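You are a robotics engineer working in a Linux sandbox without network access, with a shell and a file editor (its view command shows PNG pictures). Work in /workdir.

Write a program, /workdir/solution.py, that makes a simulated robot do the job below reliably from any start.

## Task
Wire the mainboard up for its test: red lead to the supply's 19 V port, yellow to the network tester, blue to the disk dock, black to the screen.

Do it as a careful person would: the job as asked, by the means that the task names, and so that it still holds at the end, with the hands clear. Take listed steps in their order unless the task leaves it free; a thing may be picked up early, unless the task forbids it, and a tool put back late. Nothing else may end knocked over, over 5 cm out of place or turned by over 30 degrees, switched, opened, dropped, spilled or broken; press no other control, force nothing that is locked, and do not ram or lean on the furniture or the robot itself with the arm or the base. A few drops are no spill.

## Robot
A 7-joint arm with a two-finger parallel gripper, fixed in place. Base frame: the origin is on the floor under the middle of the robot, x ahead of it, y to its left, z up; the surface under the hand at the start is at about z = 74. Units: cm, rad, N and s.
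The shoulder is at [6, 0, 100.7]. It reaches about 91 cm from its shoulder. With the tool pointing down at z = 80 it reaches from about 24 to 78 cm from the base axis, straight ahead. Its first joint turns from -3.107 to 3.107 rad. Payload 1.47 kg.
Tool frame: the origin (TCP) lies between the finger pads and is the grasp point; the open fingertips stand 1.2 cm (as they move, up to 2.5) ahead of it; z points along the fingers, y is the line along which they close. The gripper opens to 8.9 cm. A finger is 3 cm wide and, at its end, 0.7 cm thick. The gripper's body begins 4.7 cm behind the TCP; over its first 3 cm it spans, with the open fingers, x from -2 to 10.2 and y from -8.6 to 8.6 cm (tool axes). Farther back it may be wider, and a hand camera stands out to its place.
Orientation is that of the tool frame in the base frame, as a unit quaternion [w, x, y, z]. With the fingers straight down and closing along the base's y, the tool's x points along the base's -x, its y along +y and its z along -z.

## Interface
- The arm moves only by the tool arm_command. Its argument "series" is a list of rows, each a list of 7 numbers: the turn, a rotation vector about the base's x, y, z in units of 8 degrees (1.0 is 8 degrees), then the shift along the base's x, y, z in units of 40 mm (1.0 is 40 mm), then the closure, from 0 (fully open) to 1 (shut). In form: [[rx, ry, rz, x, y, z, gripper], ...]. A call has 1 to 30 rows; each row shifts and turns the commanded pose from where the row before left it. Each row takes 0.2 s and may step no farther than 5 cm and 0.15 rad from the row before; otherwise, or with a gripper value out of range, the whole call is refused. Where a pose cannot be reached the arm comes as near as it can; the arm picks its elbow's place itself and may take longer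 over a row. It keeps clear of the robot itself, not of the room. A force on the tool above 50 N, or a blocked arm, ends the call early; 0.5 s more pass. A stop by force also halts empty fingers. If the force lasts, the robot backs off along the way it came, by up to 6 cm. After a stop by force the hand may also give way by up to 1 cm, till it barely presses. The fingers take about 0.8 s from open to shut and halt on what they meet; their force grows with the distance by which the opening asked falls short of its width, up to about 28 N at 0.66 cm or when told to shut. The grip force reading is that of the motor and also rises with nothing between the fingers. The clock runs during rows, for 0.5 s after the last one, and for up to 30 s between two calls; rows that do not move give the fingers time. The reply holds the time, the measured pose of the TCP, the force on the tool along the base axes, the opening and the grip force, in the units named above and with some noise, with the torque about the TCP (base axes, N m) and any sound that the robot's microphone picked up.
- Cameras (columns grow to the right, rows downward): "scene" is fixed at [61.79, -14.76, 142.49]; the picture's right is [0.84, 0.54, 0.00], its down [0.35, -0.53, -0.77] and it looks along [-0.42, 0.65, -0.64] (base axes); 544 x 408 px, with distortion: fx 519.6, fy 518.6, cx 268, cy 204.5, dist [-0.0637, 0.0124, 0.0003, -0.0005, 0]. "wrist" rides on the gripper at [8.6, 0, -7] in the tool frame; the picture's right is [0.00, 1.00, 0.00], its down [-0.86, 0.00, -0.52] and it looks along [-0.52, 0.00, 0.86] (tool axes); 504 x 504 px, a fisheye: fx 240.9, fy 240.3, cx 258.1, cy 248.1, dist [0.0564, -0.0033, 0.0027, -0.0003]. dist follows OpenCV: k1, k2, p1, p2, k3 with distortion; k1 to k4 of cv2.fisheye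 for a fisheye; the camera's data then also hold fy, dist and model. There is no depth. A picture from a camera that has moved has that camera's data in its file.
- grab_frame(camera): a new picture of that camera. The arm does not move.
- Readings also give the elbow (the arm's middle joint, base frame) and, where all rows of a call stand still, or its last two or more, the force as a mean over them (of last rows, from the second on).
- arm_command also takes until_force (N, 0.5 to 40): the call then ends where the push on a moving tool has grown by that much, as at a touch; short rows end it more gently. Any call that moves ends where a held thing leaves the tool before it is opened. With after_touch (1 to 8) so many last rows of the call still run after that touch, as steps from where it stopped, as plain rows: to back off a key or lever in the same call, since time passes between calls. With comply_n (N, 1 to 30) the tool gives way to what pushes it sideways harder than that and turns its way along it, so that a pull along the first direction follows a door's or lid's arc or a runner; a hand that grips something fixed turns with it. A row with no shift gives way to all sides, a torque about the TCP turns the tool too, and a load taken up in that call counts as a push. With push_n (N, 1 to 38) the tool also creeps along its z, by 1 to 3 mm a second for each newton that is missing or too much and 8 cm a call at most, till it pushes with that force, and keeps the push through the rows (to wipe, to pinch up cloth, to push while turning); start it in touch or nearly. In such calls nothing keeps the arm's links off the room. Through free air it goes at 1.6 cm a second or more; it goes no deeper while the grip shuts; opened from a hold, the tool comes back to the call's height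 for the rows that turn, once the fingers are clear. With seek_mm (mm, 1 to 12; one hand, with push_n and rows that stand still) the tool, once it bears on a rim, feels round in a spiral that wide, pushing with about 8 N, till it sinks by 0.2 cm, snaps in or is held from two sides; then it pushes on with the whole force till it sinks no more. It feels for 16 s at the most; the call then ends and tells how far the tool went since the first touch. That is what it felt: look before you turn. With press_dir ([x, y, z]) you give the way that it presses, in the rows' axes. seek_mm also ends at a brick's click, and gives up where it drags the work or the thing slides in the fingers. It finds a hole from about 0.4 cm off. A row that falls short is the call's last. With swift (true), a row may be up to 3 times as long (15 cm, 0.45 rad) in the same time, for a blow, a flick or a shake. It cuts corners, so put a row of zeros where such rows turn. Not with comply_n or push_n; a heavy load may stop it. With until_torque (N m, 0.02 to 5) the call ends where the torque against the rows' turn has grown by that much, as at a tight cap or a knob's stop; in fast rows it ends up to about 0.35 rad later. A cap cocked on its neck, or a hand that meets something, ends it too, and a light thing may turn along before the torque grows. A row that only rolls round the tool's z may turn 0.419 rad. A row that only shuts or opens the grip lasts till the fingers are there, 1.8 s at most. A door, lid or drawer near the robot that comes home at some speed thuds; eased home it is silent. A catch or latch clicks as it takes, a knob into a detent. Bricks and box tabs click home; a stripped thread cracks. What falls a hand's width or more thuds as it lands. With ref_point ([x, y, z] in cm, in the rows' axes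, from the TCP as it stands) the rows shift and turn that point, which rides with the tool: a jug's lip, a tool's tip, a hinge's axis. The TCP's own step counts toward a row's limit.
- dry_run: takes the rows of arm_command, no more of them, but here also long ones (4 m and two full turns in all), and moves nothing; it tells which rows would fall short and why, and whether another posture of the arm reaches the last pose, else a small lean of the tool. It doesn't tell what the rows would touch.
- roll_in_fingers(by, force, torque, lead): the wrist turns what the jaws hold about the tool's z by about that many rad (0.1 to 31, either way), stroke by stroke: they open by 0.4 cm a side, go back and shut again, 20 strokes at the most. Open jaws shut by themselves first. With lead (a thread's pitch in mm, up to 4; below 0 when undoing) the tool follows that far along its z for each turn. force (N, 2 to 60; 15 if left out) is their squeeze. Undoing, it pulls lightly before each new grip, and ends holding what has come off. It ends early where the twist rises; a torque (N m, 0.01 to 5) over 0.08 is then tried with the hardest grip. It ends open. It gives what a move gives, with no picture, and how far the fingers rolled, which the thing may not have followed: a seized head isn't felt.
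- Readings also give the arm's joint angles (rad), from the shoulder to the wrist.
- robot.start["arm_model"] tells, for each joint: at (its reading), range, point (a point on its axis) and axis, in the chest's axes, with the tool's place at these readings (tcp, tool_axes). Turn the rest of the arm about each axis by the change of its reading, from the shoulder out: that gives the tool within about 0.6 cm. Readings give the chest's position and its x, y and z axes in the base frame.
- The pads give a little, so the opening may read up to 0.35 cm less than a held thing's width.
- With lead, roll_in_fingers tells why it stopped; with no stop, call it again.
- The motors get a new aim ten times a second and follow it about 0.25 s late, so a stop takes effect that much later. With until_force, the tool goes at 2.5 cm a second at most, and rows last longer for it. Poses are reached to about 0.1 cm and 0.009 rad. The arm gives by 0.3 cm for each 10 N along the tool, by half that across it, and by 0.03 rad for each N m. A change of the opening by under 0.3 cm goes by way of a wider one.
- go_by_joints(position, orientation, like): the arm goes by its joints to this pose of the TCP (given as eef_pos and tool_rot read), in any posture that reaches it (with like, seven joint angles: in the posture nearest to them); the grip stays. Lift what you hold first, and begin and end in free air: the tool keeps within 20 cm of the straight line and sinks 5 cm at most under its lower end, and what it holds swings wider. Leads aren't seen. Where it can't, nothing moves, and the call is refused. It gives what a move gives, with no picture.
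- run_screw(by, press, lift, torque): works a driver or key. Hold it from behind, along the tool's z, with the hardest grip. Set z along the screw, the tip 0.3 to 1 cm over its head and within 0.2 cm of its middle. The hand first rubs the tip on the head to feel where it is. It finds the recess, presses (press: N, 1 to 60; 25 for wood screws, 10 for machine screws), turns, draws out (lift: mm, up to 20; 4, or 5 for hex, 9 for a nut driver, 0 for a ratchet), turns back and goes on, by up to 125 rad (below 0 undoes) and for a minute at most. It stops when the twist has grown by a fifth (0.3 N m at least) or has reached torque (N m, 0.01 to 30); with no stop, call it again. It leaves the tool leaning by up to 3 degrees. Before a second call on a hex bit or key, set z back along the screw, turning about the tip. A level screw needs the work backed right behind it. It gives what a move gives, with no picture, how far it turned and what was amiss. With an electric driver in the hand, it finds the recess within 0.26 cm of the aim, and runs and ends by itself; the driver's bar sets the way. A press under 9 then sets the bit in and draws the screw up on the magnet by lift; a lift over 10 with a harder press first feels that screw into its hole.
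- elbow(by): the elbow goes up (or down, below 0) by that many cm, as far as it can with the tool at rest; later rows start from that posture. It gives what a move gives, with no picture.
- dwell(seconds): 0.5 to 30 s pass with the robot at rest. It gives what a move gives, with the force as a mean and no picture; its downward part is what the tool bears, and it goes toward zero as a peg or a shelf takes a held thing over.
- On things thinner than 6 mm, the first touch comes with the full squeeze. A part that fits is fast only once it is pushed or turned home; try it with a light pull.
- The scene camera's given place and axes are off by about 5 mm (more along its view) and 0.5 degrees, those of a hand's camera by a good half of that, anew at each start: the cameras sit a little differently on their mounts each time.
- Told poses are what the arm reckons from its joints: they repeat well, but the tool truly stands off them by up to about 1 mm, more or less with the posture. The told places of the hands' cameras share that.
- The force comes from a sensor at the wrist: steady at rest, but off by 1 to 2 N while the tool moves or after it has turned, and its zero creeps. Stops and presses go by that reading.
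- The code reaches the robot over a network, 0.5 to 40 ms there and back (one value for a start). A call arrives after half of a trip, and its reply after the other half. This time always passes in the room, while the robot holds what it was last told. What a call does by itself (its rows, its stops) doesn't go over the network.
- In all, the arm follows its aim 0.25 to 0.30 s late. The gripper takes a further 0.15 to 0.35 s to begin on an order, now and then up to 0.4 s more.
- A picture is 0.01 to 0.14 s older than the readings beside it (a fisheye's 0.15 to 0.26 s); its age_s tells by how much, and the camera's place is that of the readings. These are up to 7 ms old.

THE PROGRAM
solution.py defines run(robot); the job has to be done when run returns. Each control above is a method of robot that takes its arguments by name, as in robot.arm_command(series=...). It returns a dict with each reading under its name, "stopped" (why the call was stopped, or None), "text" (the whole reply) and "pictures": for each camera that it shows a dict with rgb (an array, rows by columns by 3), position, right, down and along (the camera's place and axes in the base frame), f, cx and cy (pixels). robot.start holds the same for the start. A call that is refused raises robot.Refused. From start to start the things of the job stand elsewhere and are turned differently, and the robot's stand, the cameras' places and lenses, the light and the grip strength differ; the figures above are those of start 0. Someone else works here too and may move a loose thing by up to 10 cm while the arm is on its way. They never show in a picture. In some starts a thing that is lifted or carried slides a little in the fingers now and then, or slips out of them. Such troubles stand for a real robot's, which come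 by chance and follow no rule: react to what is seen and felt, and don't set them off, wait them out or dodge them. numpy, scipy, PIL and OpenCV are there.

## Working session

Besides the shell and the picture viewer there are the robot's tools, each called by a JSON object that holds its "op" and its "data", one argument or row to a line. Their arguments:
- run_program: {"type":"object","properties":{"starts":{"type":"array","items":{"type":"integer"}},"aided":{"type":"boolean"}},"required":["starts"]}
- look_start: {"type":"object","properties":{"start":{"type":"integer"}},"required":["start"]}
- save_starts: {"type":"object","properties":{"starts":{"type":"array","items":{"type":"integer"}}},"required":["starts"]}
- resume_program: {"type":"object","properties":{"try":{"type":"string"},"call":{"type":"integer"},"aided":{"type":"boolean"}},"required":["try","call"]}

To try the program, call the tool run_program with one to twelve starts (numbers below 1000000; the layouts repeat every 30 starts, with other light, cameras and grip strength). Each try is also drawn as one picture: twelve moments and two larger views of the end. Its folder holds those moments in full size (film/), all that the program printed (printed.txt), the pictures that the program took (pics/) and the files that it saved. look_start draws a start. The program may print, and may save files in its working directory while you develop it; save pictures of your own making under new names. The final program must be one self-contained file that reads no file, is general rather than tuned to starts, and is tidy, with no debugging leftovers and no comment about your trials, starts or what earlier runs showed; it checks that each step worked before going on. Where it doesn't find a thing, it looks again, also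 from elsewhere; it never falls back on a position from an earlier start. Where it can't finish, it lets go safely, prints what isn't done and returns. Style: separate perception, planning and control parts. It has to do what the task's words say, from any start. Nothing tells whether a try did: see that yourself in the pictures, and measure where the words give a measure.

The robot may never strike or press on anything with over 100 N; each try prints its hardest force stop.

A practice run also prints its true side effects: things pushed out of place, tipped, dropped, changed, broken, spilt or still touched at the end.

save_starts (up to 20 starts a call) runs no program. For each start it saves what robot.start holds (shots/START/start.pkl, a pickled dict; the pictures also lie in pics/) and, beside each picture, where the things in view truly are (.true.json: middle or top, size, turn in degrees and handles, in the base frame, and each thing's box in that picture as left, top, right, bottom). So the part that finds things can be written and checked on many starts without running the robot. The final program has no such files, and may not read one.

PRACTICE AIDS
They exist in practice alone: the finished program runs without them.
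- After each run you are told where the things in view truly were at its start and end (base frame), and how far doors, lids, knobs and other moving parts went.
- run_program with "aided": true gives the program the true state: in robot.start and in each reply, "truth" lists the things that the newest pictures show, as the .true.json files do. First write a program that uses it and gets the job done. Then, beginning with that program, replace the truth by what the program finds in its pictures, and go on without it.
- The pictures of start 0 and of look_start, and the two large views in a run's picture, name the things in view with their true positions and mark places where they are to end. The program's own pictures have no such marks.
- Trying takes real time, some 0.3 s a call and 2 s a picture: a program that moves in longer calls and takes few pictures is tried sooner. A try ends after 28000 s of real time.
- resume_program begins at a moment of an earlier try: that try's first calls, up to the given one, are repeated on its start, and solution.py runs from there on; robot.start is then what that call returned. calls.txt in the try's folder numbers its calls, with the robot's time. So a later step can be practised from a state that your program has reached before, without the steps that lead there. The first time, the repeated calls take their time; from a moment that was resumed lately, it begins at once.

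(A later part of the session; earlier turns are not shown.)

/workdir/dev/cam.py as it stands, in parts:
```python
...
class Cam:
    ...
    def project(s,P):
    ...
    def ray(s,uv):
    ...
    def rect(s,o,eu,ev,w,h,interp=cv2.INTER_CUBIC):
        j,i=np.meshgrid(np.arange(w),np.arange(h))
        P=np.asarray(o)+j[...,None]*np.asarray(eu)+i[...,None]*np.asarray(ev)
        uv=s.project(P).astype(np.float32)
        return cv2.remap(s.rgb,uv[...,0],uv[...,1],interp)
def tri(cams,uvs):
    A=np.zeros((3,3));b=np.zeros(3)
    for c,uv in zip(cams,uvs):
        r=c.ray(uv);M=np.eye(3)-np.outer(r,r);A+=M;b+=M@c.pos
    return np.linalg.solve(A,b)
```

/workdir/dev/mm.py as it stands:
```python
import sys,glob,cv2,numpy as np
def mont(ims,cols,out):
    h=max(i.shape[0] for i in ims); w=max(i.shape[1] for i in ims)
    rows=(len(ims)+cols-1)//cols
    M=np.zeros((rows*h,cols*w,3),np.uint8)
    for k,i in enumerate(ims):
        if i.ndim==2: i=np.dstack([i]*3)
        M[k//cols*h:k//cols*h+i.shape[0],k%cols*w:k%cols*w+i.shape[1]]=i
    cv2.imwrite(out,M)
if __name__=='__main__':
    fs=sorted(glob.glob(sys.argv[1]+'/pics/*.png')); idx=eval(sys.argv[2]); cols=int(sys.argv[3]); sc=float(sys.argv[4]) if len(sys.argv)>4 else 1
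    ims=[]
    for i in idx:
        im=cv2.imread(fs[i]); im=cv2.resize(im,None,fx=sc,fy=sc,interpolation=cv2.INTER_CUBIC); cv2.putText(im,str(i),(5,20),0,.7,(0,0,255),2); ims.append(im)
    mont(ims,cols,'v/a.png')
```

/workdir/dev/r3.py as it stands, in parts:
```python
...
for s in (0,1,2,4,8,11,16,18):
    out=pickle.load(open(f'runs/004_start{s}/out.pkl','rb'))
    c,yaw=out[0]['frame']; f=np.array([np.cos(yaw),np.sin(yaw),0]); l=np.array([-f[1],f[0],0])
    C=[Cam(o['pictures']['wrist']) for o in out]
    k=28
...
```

View /workdir/v/a.png

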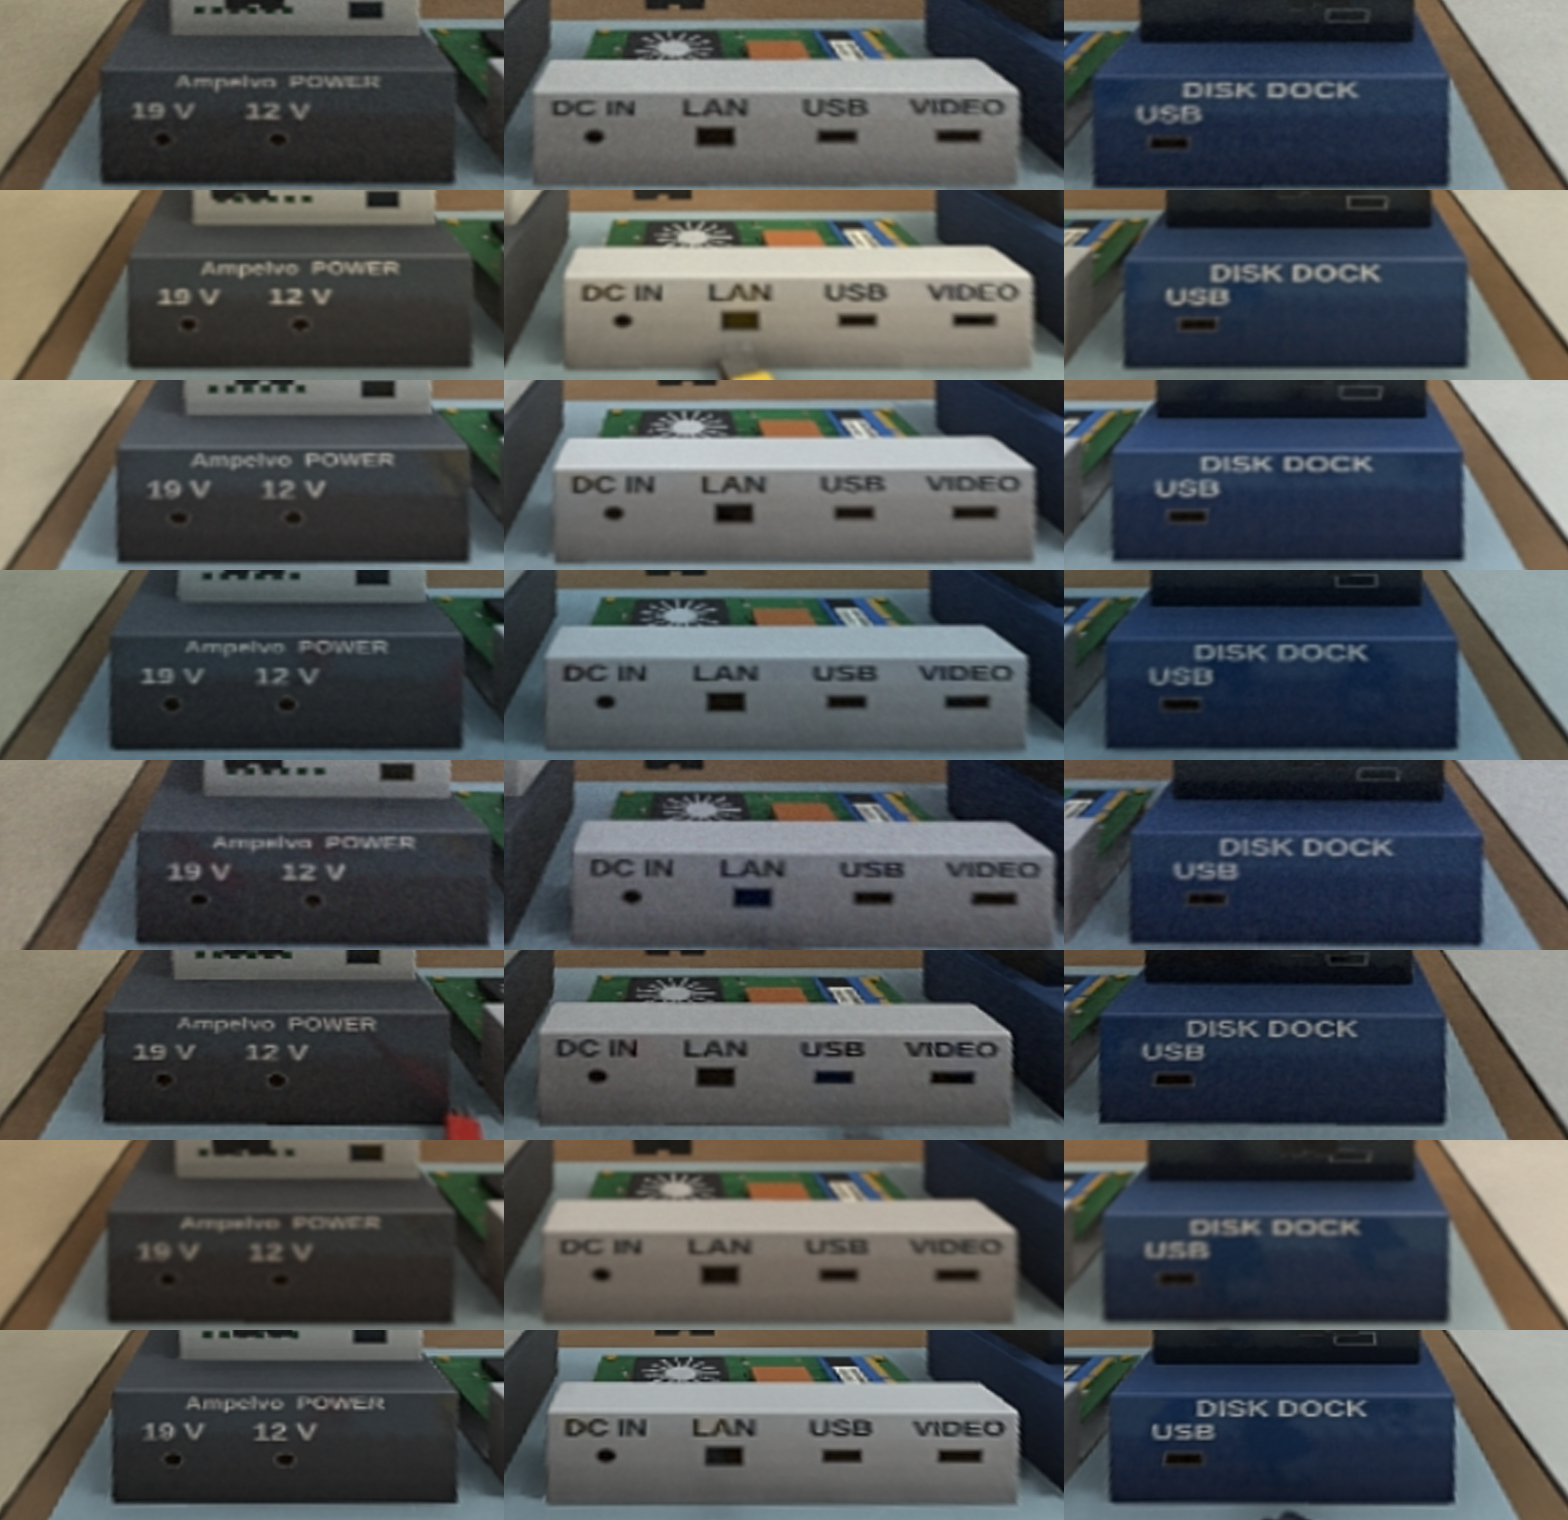

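```bash
cd /workdir; cat > dev/ba.py <<'E'
import sys; sys.path.insert(0,'dev')
from cam import *
from mm import mont
from scipy.optimize import least_squares
import copy
UP=np.array([0,0,1.])
def qR(q): return Rot.from_quat([q[1],q[2],q[3],q[0]]).as_matrix()
# name: kind,text,w,h,pos
F={
'b.dc':('disc',None,.65,.65,(0,6.4,2.5)),'b.lan':('hole',None,1.35,.95,(0,2.13,2.5)),'b.usb':('hole',None,1.38,.6,(0,-2.13,2.5)),'b.vid':('hole',None,1.55,.6,(0,-6.4,2.5)),
'b.tdc':('dark','DC IN',2.95,.8,(0,6.4,3.9)),'b.tlan':('dark','LAN',2.3,.8,(0,2.13,3.9)),'b.tusb':('dark','USB',2.3,.8,(0,-2.13,3.9)),'b.tvid':('dark','VIDEO',3.3,.75,(0,-6.4,3.9)),
's.19':('ring',None,.65,.65,(0,20.7,2.4)),'s.12':('ring',None,.65,.65,(0,16.7,2.4)),
's.t19':('light','19 V',2.2,.8,(0,20.7,3.8)),'s.t12':('light','12 V',2.2,.8,(0,16.7,3.8)),'s.tp':('light','POWER',3.2,.65,(0,14.6,5.2)),
't.lan':('hole',None,1.35,.95,(2.6,13.1,7.4)),'t.tlan':('dark','LAN',2.3,.8,(2.6,13.1,8.8)),'t.tt':('dark','NETWORK TESTER',8.6,.7,(2.6,15.9,10)),
'd.usb':('frame',None,1.38,.6,(0,-13.3,2.4)),'d.tusb':('light','USB',2.3,.8,(0,-13.3,3.8)),'d.td':('light','DISK DOCK',6.2,.8,(0,-16.9,5.0)),
'v.vid':('outline',None,1.55,.6,(2.6,-19.6,7.3)),'v.tvid':('light','VIDEO',3.3,.75,(2.6,-19.6,8.7))}
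CELL=.04
def template(kind,text,w,h):
    k=100; m=.28
    W=2*int(round((w/2+m)/CELL))+1; H=2*int(round((h/2+m)/CELL))+1
    x,y=np.meshgrid((np.arange(W*4)-(W*4-1)/2)/k,(np.arange(H*4)-(H*4-1)/2)/k)
    if text:
        im=np.zeros((200,1600),np.uint8); cv2.putText(im,text,(20,140),0,4,255,15)
        a,b,c,d=cv2.boundingRect(im)
        T=cv2.remap(im,(a+c/2+x/w*c).astype('f4'),(b+d/2+y/h*d).astype('f4'),cv2.INTER_LINEAR)/255.
        if kind=='dark': T=1-T
    else:
        d=np.hypot(x,y)-w/2 if kind in('disc','ring') else np.maximum(abs(x)-w/2,abs(y)-h/2)
        ins,rim,out={'disc':(0,.5,1),'hole':(0,.5,1),'ring':(0,1,.4),'frame':(0,.9,.5),'outline':(0,1,0)}[kind]
        T=np.where(d<-.04,ins,np.where(d<.04,rim,out))
    return cv2.resize(T.astype('f4'),(W,H),interpolation=cv2.INTER_AREA)
TT={k:template(*v[:4]) for k,v in F.items()}
def match(cam,P,l,T,reach):
    n=int(reach/CELL); H,W=T.shape[0]+2*n,T.shape[1]+2*n
    j,i=np.meshgrid(np.arange(W)-(W-1)/2,np.arange(H)-(H-1)/2)
    uv=cam.project(P-j[...,None]*CELL*l-i[...,None]*CELL*UP).astype('f4')
    core=uv[n:-n,n:-n]
    if cv2.remap(cam.free,core[...,0],core[...,1],cv2.INTER_NEAREST).min()==0: return None
    sx=np.linalg.norm(uv[H//2,W//2+1]-uv[H//2,W//2]); sy=np.linalg.norm(uv[H//2+1,W//2]-uv[H//2,W//2])
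    if min(sx,sy)/CELL<7: return None
    im=cv2.remap(cam.gray,uv[...,0],uv[...,1],cv2.INTER_CUBIC)
    S=cv2.matchTemplate(im,cv2.GaussianBlur(T,(0,0),.8/sx,sigmaY=.8/sy),cv2.TM_CCOEFF_NORMED)
    a,b=np.unravel_index(S[1:-1,1:-1].argmax(),(2*n-1,2*n-1)); a+=1;b+=1
    pk=lambda u,v,w:np.clip((u-w)/(2*(u-2*v+w)-1e-9),-1,1)
    dy=a+pk(*S[a-1:a+2,b])-n; dx=b+pk(*S[a,b-1:b+2])-n
    return cam.project(P-dx*CELL*l-dy*CELL*UP),S[a,b]
def Rz(a): return Rot.from_rotvec([0,0,a]).as_matrix()
free=np.zeros((504,504),np.uint8); cv2.circle(free,(258,248),275,1,-1); free[395:]=0
cv2.fillPoly(free,[np.array([(232,268),(286,268),(305,335),(400,395),(118,395),(213,335)])],0)
def fixed(c,m,intr=None):
    d=copy.copy(c); d.pos=c.pos+c.R@m[:3]; d.R=c.R@Rot.from_rotvec(m[3:6]).as_matrix()
    if len(m)>6: d.fx=c.fx*(1+m[6]); d.fy=c.fy*(1+m[6]); d.cx=c.cx+m[7]; d.cy=c.cy+m[8]
    return d
if __name__=='__main__':
    S=(0,1,2,4,8,11,16,18); runs=[]
    for s in S:
        out=pickle.load(open(f'runs/004_start{s}/out.pkl','rb'))
        C=[Cam(o['pictures']['wrist']) for o in out]
        for c in C: c.gray=c.rgb.astype('f4').mean(-1); c.free=free
        c,yaw=out[0]['frame']; runs.append((C,np.r_[c,yaw]))
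    names=list(F); X0=np.array([F[k][4] for k in names],float); X=X0.copy()
    NP=13
    par=np.array([np.r_[b,np.zeros(NP-4)] for _,b in runs])
    for it,reach in enumerate((1.2,.4,.25)):
        obs=[]
        for r,(C,_) in enumerate(runs):
            B=Rz(par[r,3])
            for v,c in enumerate(C):
                cc=fixed(c,par[r,4:]); ids=[];uv=[];sc=[]
                for k,nm in enumerate(names):
                    if it==0 and not F[nm][1]: continue
                    m=match(cc,par[r,:3]+B@X[k],B[:,1],TT[nm],reach)
                    if m and m[1]>.55: ids.append(k);uv.append(m[0]);sc.append(m[1])
                if ids: obs.append((r,v,np.array(ids),np.array(uv),np.array(sc)))
        def res(z,raw=False):
            X=z[:X0.size].reshape(-1,3); p=z[X0.size:].reshape(-1,NP); o=[]
            for r,v,ids,uv,sc in obs:
                o.append((fixed(runs[r][0][v],p[r,4:]).project(p[r,:3]+X[ids]@Rz(p[r,3]).T)-uv).ravel())
            if raw: return o
            return np.concatenate(o+[(X-X0).ravel()*.1,X[:4,:2].mean(0)*100,(p[:,2]-74)*10,(p[:,3]-np.pi/4)*100,p[:,4:7].ravel()/.3*.5,p[:,7:10].ravel()/.005*.5,p[:,10]/.01*.5,p[:,11:].ravel()/2*.5])
        z=least_squares(res,np.r_[X.ravel(),par.ravel()],loss='soft_l1',f_scale=.4,max_nfev=15,x_scale='jac').x
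        X=z[:X0.size].reshape(-1,3); par=z[X0.size:].reshape(-1,NP)
        e=np.concatenate(res(z,True)).reshape(-1,2); ids=np.concatenate([o[2] for o in obs]); sc=np.concatenate([o[4] for o in obs])
        print(it,len(e),np.median(abs(e),0))
    np.set_printoptions(suppress=True,linewidth=150)
    for k,nm in enumerate(names): print(nm,X[k].round(3),(ids==k).sum(),np.median(sc[ids==k]).round(2),(1.48*np.median(abs(e[ids==k]),0)).round(2))
    print(par.round(3))
    pickle.dump((X,par),open('dev/ba.pkl','wb'))
    ims=[]
    for d,y0,z0,w,h in ((0,23.5,6.5,13.5,7),(0,9,6.5,13.5,7),(0,-10,6.5,13.5,7),(0,4.5,6.5,13.5,7),(X[13,0],23,12,13.5,7),(X[19,0],-10,12,13.5,7)):
        acc=0;W=0
        for r,(C,_) in enumerate(runs):
            B=Rz(par[r,3])
            for c in C[1:]:
                cc=fixed(c,par[r,4:]); mid=par[r,:3]+B@[d,y0-w/2,z0-h/2]
                if abs((cc.pos-mid)@B[:,1])>7: continue
                a=(par[r,:3]+B@[d,y0,z0],-B[:,1]/60,-UP/60,int(w*60),int(h*60))
                im=cc.rect(*a).astype('f4'); cc.rgb=free; m=cc.rect(*a,cv2.INTER_NEAREST)[...,None].astype('f4')
                acc=acc+im*m;W=W+m
        im=acc/np.maximum(W,1); ims.append((255*(im/255)**.7).astype('u1')[:,:,::-1])
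    mont(ims,2,'v/a.png')
E
time python3 dev/ba.py
```

```text
0 716 [0.19154596 0.16098128]
1 1311 [0.18564373 0.15335407]
2 1314 [0.18360143 0.15215847]
b.dc [-0.006  6.296  2.733] 74 0.99 [0.25 0.21]
b.lan [0.002 2.098 2.724] 88 0.99 [0.26 0.22]
b.usb [ 0.001 -2.1    2.729] 91 0.99 [0.24 0.21]
b.vid [ 0.002 -6.295  2.73 ] 74 0.99 [0.27 0.22]
b.tdc [0.031 6.311 4.097] 74 0.81 [0.29 0.27]
b.tlan [0.042 2.07  4.086] 88 0.92 [0.27 0.28]
b.tusb [ 0.042 -2.08   4.098] 91 0.91 [0.27 0.23]
b.tvid [ 0.042 -6.258  4.094] 75 0.95 [0.29 0.23]
s.19 [-0.005 20.782  2.537] 48 0.91 [0.3  0.23]
s.12 [-0.005 16.787  2.534] 56 0.92 [0.31 0.27]
s.t19 [ 0.034 20.745  3.893] 48 0.85 [0.21 0.25]
s.t12 [ 0.04  16.76   3.887] 56 0.89 [0.26 0.3 ]
s.tp [ 0.034 14.805  5.297] 58 0.87 [0.23 0.24]
t.lan [ 2.48  13.187  7.532] 53 0.98 [0.2  0.24]
t.tlan [ 2.526 13.165  8.877] 51 0.92 [0.22 0.2 ]
t.tt [ 2.541 16.005 10.074] 24 0.78 [0.17 0.2 ]
d.usb [ -0.009 -13.297   2.541] 70 0.92 [0.34 0.22]
d.tusb [  0.036 -13.288   3.896] 71 0.93 [0.29 0.18]
d.td [ -0.016 -16.671   5.081] 56 0.67 [0.3 0.2]
v.vid [  2.523 -19.612   7.334] 34 0.84 [0.29 0.19]
v.tvid [  2.546 -19.572   8.694] 34 0.95 [0.33 0.13]
[[40.924 50.865 74.002  0.783 -0.011  0.216  0.067  0.004  0.002  0.003  0.001  1.104 -0.083]
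 [47.897 50.966 74.003  0.784 -0.003  0.028 -0.197 -0.005  0.011  0.002  0.     4.228 -0.427]
 [40.886 43.6   73.997  0.785 -0.106 -0.024  0.056 -0.004 -0.002  0.003 -0.    -1.757 -0.268]
 [40.757 43.875 73.985  0.786  0.017  0.116  0.288  0.004 -0.004 -0.001 -0.001 -1.353  0.061]
 [44.378 54.395 74.023  0.786  0.007 -0.121 -0.213 -0.009  0.012 -0.007  0.004  4.442 -0.656]
 [40.735 43.788 73.998  0.787  0.01   0.118  0.156  0.003  0.001 -0.006  0.001  0.024  0.073]
 [51.295 40.567 73.997  0.786  0.001  0.29  -0.072 -0.001  0.003 -0.002 -0.001  0.91  -0.482]
 [47.866 36.401 73.998  0.786  0.005 -0.029 -0.032  0.003  0.001 -0.001  0.001  0.653 -0.126]]
real	0m32.680s
user	0m35.059s
sys	0m2.886s
```

View /workdir/v/a.png

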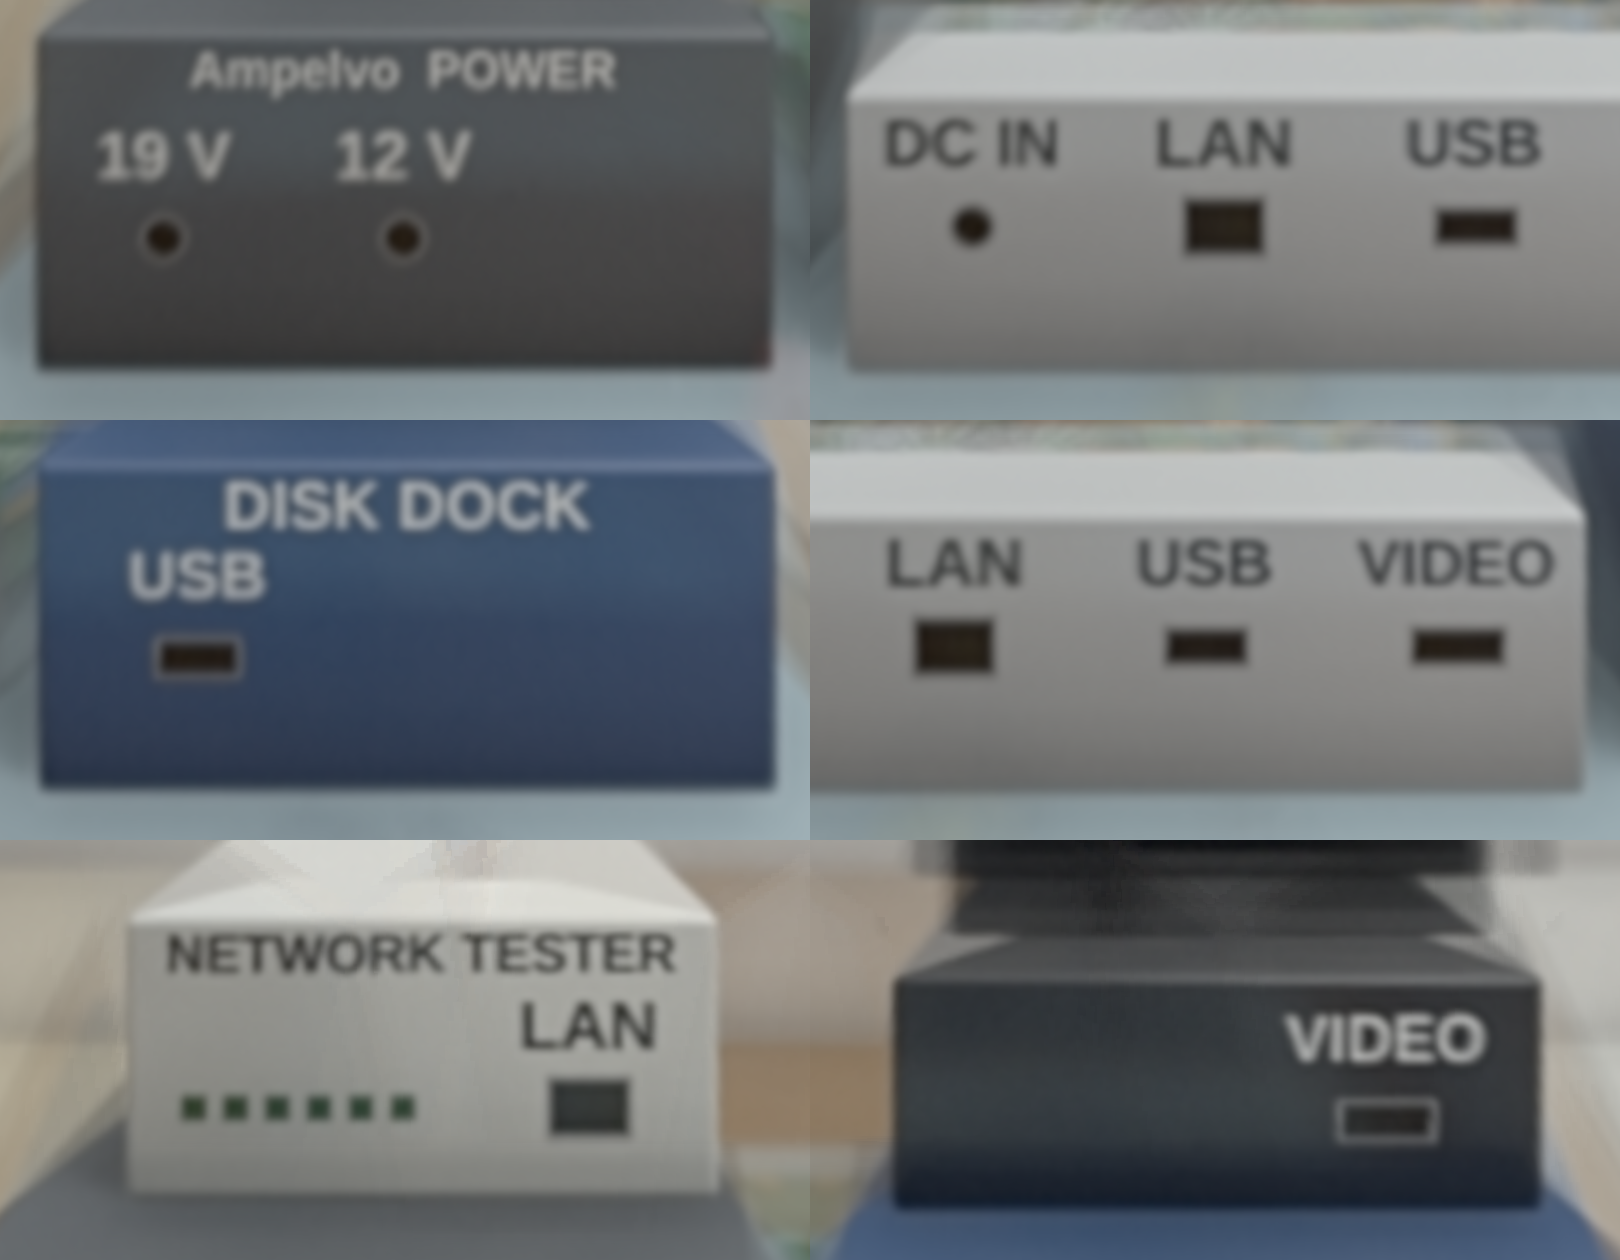

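```bash
cd /workdir; cat > dev/z.py <<'E'
import sys; sys.path.insert(0,'dev')
from cam import *
from mm import mont
out=pickle.load(open('runs/003_start0/out.pkl','rb'))
def crop(i,x,y,w,h,k=6):
    im=out[i-2]['pictures']['wrist']['rgb'][y:y+h,x:x+w,::-1]
    im=(255*(im/255.)**.6).astype('u1')
    return cv2.resize(im,None,fx=k,fy=k,interpolation=cv2.INTER_CUBIC)
mont([crop(25,90,270,100,130,5),crop(25,330,270,100,130,5),crop(30,210,255,100,130,5),crop(20,228,245,62,81,8),crop(22,228,250,62,81,8),crop(26,228,250,62,81,8)],3,'v/a.png')
E
python3 dev/z.py
```

```text
(no output)
```

View /workdir/v/a.png

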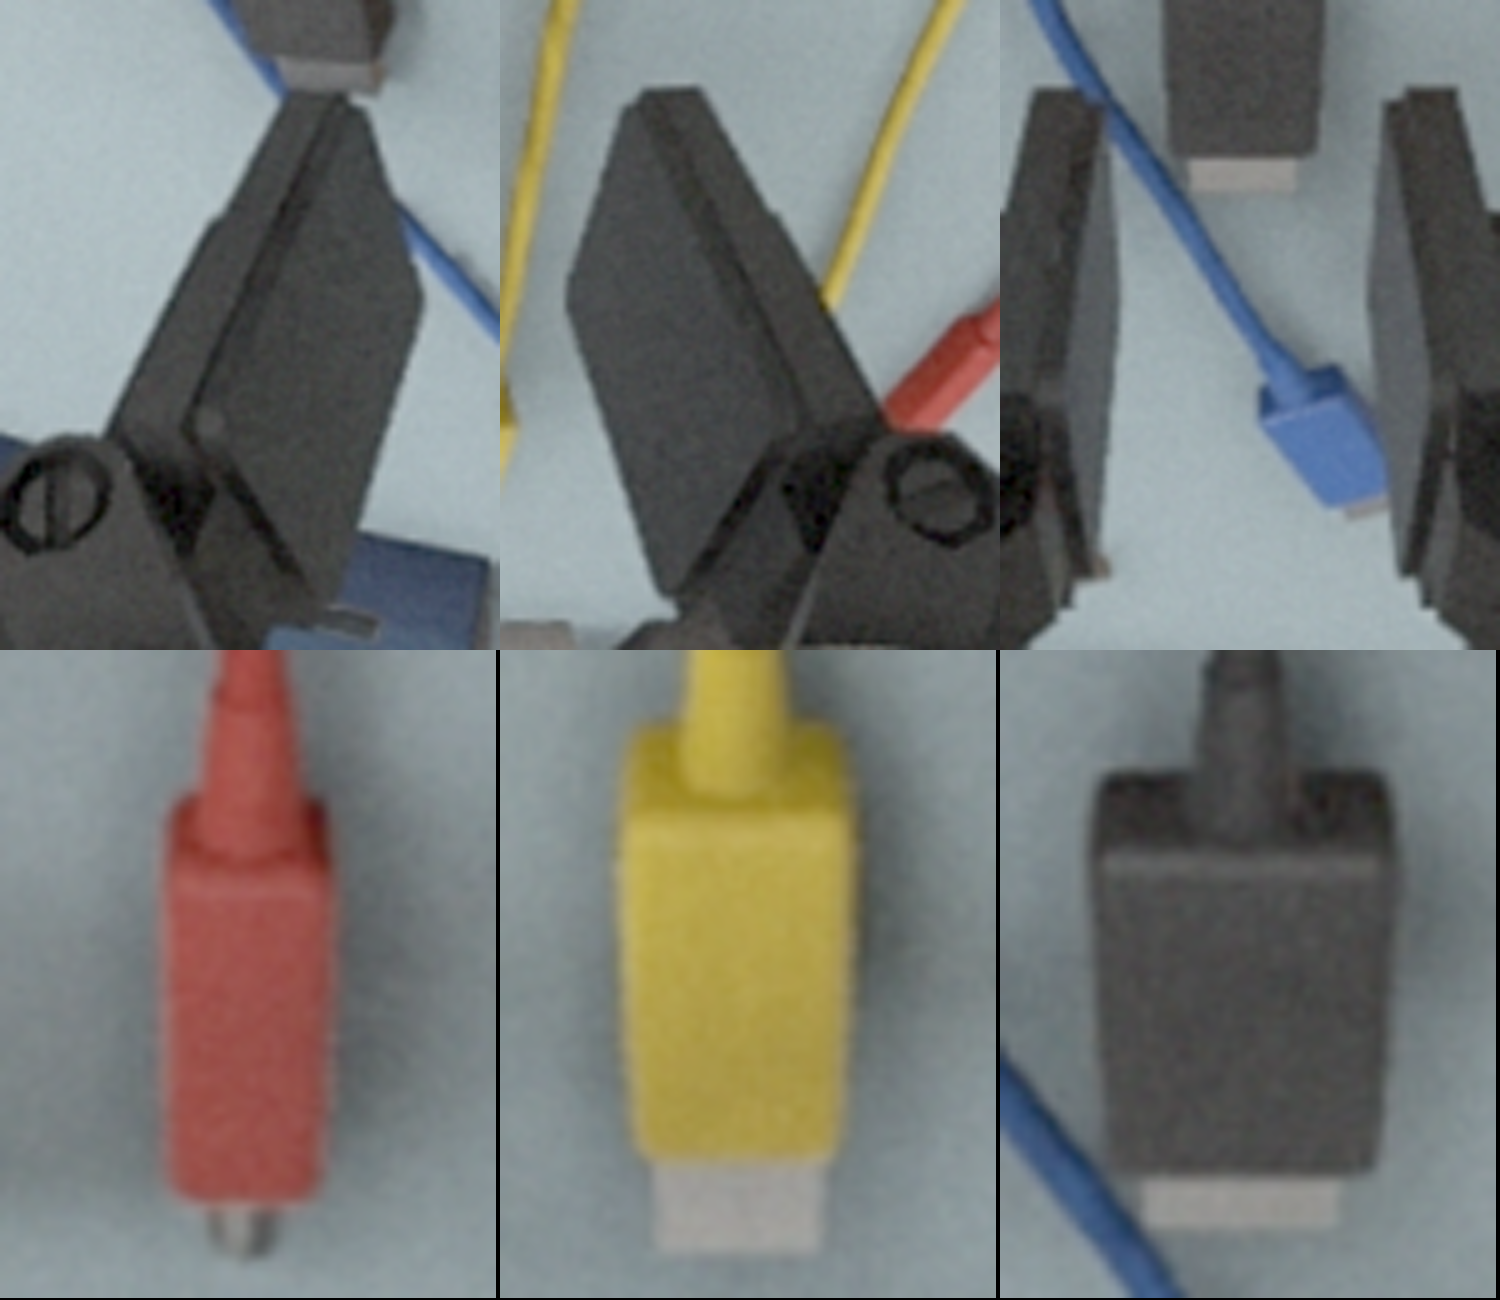

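```bash
cd /workdir; cat > dev/t.py <<'E'
import sys,time; sys.path.insert(0,'dev')
from cam import *
from mot import *
np.set_printoptions(suppress=True,linewidth=150)
for s in range(0,20,2):
    d=pickle.load(open(f'shots/{s}/start.pkl','rb'))
    c=Cam(d['pictures']['wrist']); R=qR(d['tool_rot']); m=d['arm_model']; R2=np.array(m['tool_axes']).T
    print(s,(R.T@(c.pos-d['eef_pos'])).round(2),Rot.from_matrix(R2.T@c.R).as_rotvec().round(3),c.cx,c.cy,c.fy,c.d[0],(np.array(m['tcp'])+d['chest position']-d['eef_pos']).round(2),m['point'][0])
# pole
cs=[Cam(pickle.load(open(f'shots/{s}/start.pkl','rb'))['pictures'][k]) for s,k in ((0,'wrist'),(0,'scene'),(13,'scene'),(4,'scene'))]
print(tri(cs,[(80,80),(40,265),(486,310),(443,355)]))
for c,uv in ((cs[1],(0,150)),(cs[2],(540,10))):
    r=c.ray(uv); print([ (c.pos+r*t).round(0) for t in (60,70,80,90)])
E
python3 dev/t.py
```

```text
0 [ 8.5  -0.01 -7.09] [-0.425 -0.424  1.529] 258.1 248.1 240.3 0.0564 [ 0.02 -0.03  0.01] [6.0, 0.0, 0.0]
2 [ 8.55  0.07 -7.09] [-0.426 -0.426  1.528] 258.1 248.1 240.3 0.0564 [ 0.02  0.   -0.01] [6.0, 0.0, 0.0]
4 [ 8.59  0.07 -7.08] [-0.427 -0.425  1.528] 258.1 248.1 240.3 0.0564 [-0.01  0.02  0.01] [6.0, 0.0, 0.0]
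6 [ 8.54  0.05 -7.05] [-0.427 -0.427  1.527] 258.1 248.1 240.3 0.0564 [ 0.01 -0.01 -0.03] [6.0, 0.0, 0.0]
8 [ 8.53  0.05 -7.08] [-0.425 -0.424  1.529] 258.1 248.1 240.3 0.0564 [-0.01  0.01 -0.01] [6.0, 0.0, 0.0]
10 [ 8.67 -0.12 -7.07] [-0.425 -0.423  1.527] 258.1 248.1 240.3 0.0564 [0.   0.01 0.01] [6.0, 0.0, 0.0]
12 [ 8.57 -0.08 -7.08] [-0.426 -0.428  1.53 ] 258.1 248.1 240.3 0.0564 [-0.01  0.02 -0.01] [6.0, 0.0, 0.0]
14 [ 8.71  0.02 -7.06] [-0.426 -0.425  1.528] 258.1 248.1 240.3 0.0564 [-0.02  0.   -0.01] [6.0, 0.0, 0.0]
16 [ 8.66  0.07 -7.07] [-0.428 -0.426  1.529] 258.1 248.1 240.3 0.0564 [0.   0.   0.01] [6.0, 0.0, 0.0]
18 [ 8.63 -0.11 -7.05] [-0.427 -0.426  1.531] 258.1 248.1 240.3 0.0564 [-0.01 -0.01 -0.02] [6.0, 0.0, 0.0]
[-9.69311599 16.65174795 73.3262822 ]
[array([ 14.,   7., 113.]), array([  6.,  11., 108.]), array([ -1.,  15., 103.]), array([-9., 18., 99.])]
[array([-15.,  33., 119.]), array([-12.,  23., 118.]), array([ -8.,  14., 118.]), array([ -5.,   4., 118.])]
```

View /workdir/runs/004_start2/film.png

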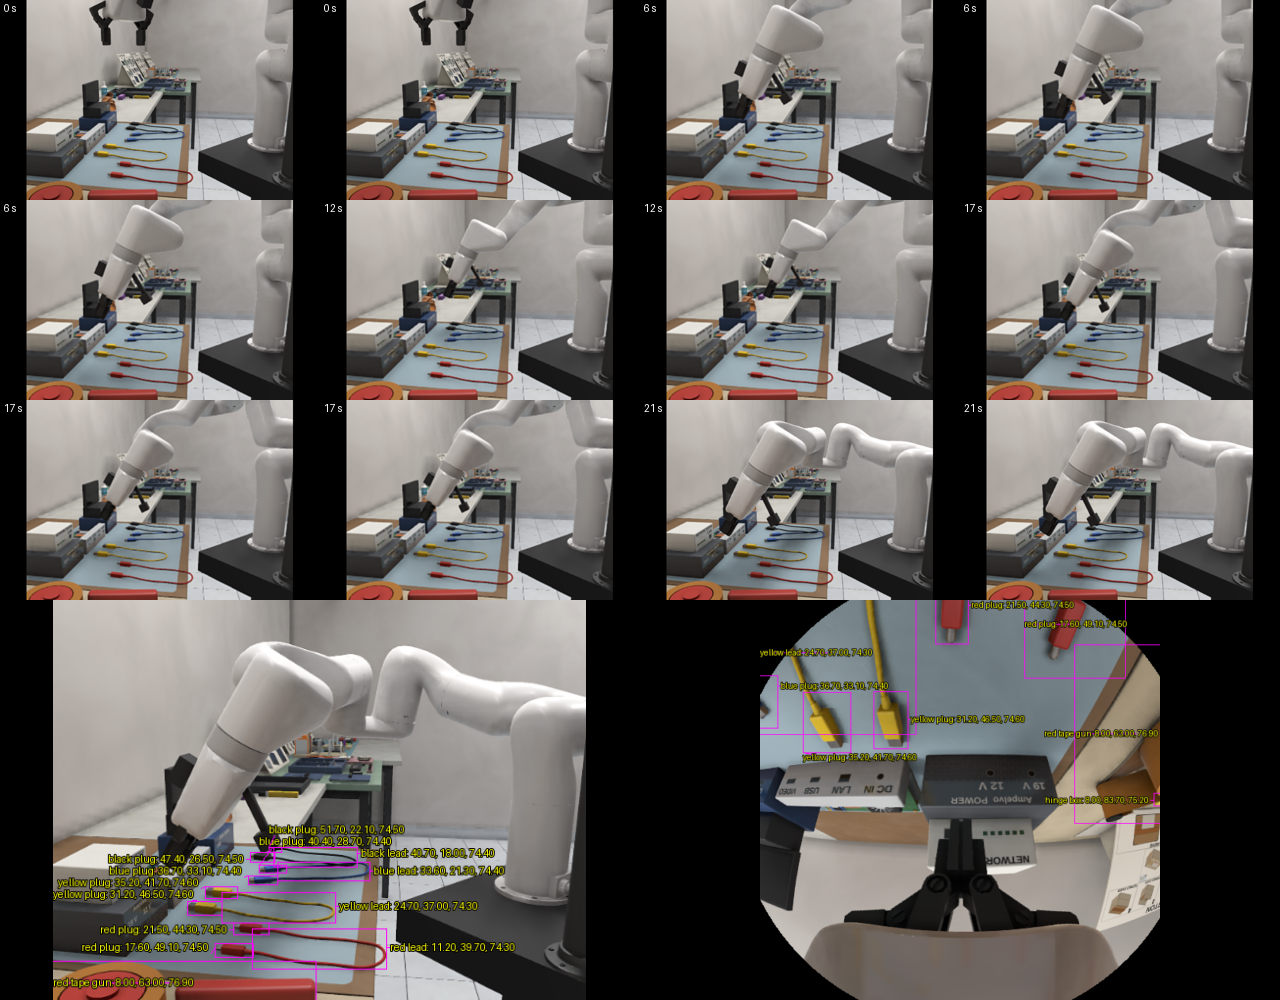

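```bash
cd /workdir; cat > dev/t.py <<'E'
import sys,time; sys.path.insert(0,'dev')
from cam import *
from mot import *
np.set_printoptions(suppress=True,linewidth=150)
for s in (0,16):
  out=pickle.load(open(f'runs/004_start{s}/out.pkl','rb'))
  for o in out[::2]:
    d=o['arm']
    c=Cam(o['pictures']['wrist']); R=qR(d['tool_rot'])
    print(s,(R.T@(c.pos-d['eef_pos'])).round(2),Rot.from_matrix(R.T@c.R).as_rotvec().round(3),d['tool_rot'])
E
python3 dev/t.py
```

```text
0 [ 8.52 -0.05 -7.11] [-0.426 -0.423  1.529] [0.0, -0.38, 0.925, 0.001]
0 [ 8.51 -0.08 -7.02] [-0.427 -0.424  1.53 ] [0.207, -0.372, 0.901, 0.086]
0 [ 8.52 -0.08 -7.06] [-0.427 -0.424  1.53 ] [0.207, -0.372, 0.901, 0.086]
0 [ 8.5  -0.05 -7.06] [-0.427 -0.424  1.53 ] [0.207, -0.372, 0.901, 0.086]
0 [ 8.49 -0.05 -6.98] [-0.426 -0.423  1.53 ] [0.252, -0.367, 0.889, 0.103]
0 [ 8.46 -0.08 -7.03] [-0.426 -0.423  1.53 ] [0.252, -0.367, 0.889, 0.103]
0 [ 8.48 -0.09 -7.02] [-0.427 -0.423  1.53 ] [0.252, -0.367, 0.889, 0.103]
16 [ 8.62  0.06 -7.06] [-0.426 -0.428  1.527] [-0.001, -0.381, 0.925, 0.0]
16 [ 8.57  0.09 -7.06] [-0.426 -0.428  1.527] [0.206, -0.373, 0.901, 0.086]
16 [ 8.59  0.07 -7.06] [-0.427 -0.428  1.527] [0.206, -0.373, 0.901, 0.086]
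16 [ 8.56  0.1  -7.05] [-0.426 -0.429  1.527] [0.206, -0.373, 0.901, 0.086]
16 [ 8.57  0.09 -7.02] [-0.428 -0.428  1.528] [0.251, -0.368, 0.889, 0.103]
16 [ 8.59  0.05 -7.03] [-0.427 -0.427  1.528] [0.251, -0.368, 0.889, 0.103]
16 [ 8.57  0.08 -7.03] [-0.428 -0.428  1.528] [0.251, -0.368, 0.889, 0.103]
```

```bash
cd /workdir; cat > dev/t.py <<'E'
import sys,time; sys.path.insert(0,'dev')
from ba import *
X,par=pickle.load(open('dev/ba.pkl','rb'))
out=pickle.load(open('runs/003_start0/out.pkl','rb'))
C={i+2:fixed(Cam(o['pictures']['wrist']),par[0,4:]) for i,o in enumerate(out) if 'wrist' in o['pictures']}
ims=[]
for p,y,H,h in (([24.6,51.5],44,1.1,0),([33.7,46.3],57,1.3,.8),([36,41.5],82,.9,.45),([32.7,33.8],57,1.1,.45)):
    f=np.array([np.cos(np.radians(y)),np.sin(np.radians(y)),0]); l=np.array([-f[1],f[0],0])
    i=min(C,key=lambda i:np.linalg.norm(C[i].pos[:2]-p)*2+C[i].pos[2]); print(i,C[i].pos-[*p,74])
    for z in (H,H/2+h/2):
        im=C[i].rect(np.array([*p,74.33+z])-4*f+1.8*l,f/100,-l/100,800,360)[:,:,::-1].copy()
        for x in range(0,800,50): cv2.line(im,(x,0),(x,20 if x%100 else 40),(0,0,255))
        ims.append(im)
mont(ims,2,'v/a.png')
E
python3 dev/t.py
```

```text
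17 [-3.0651603  -2.86122499 10.29729549]
16 [-5.07527578 -4.68117545 10.2773836 ]
14 [-4.58536467 -2.80115748 10.2774734 ]
24 [ 2.25118022 -0.64385272 10.66389172]
```

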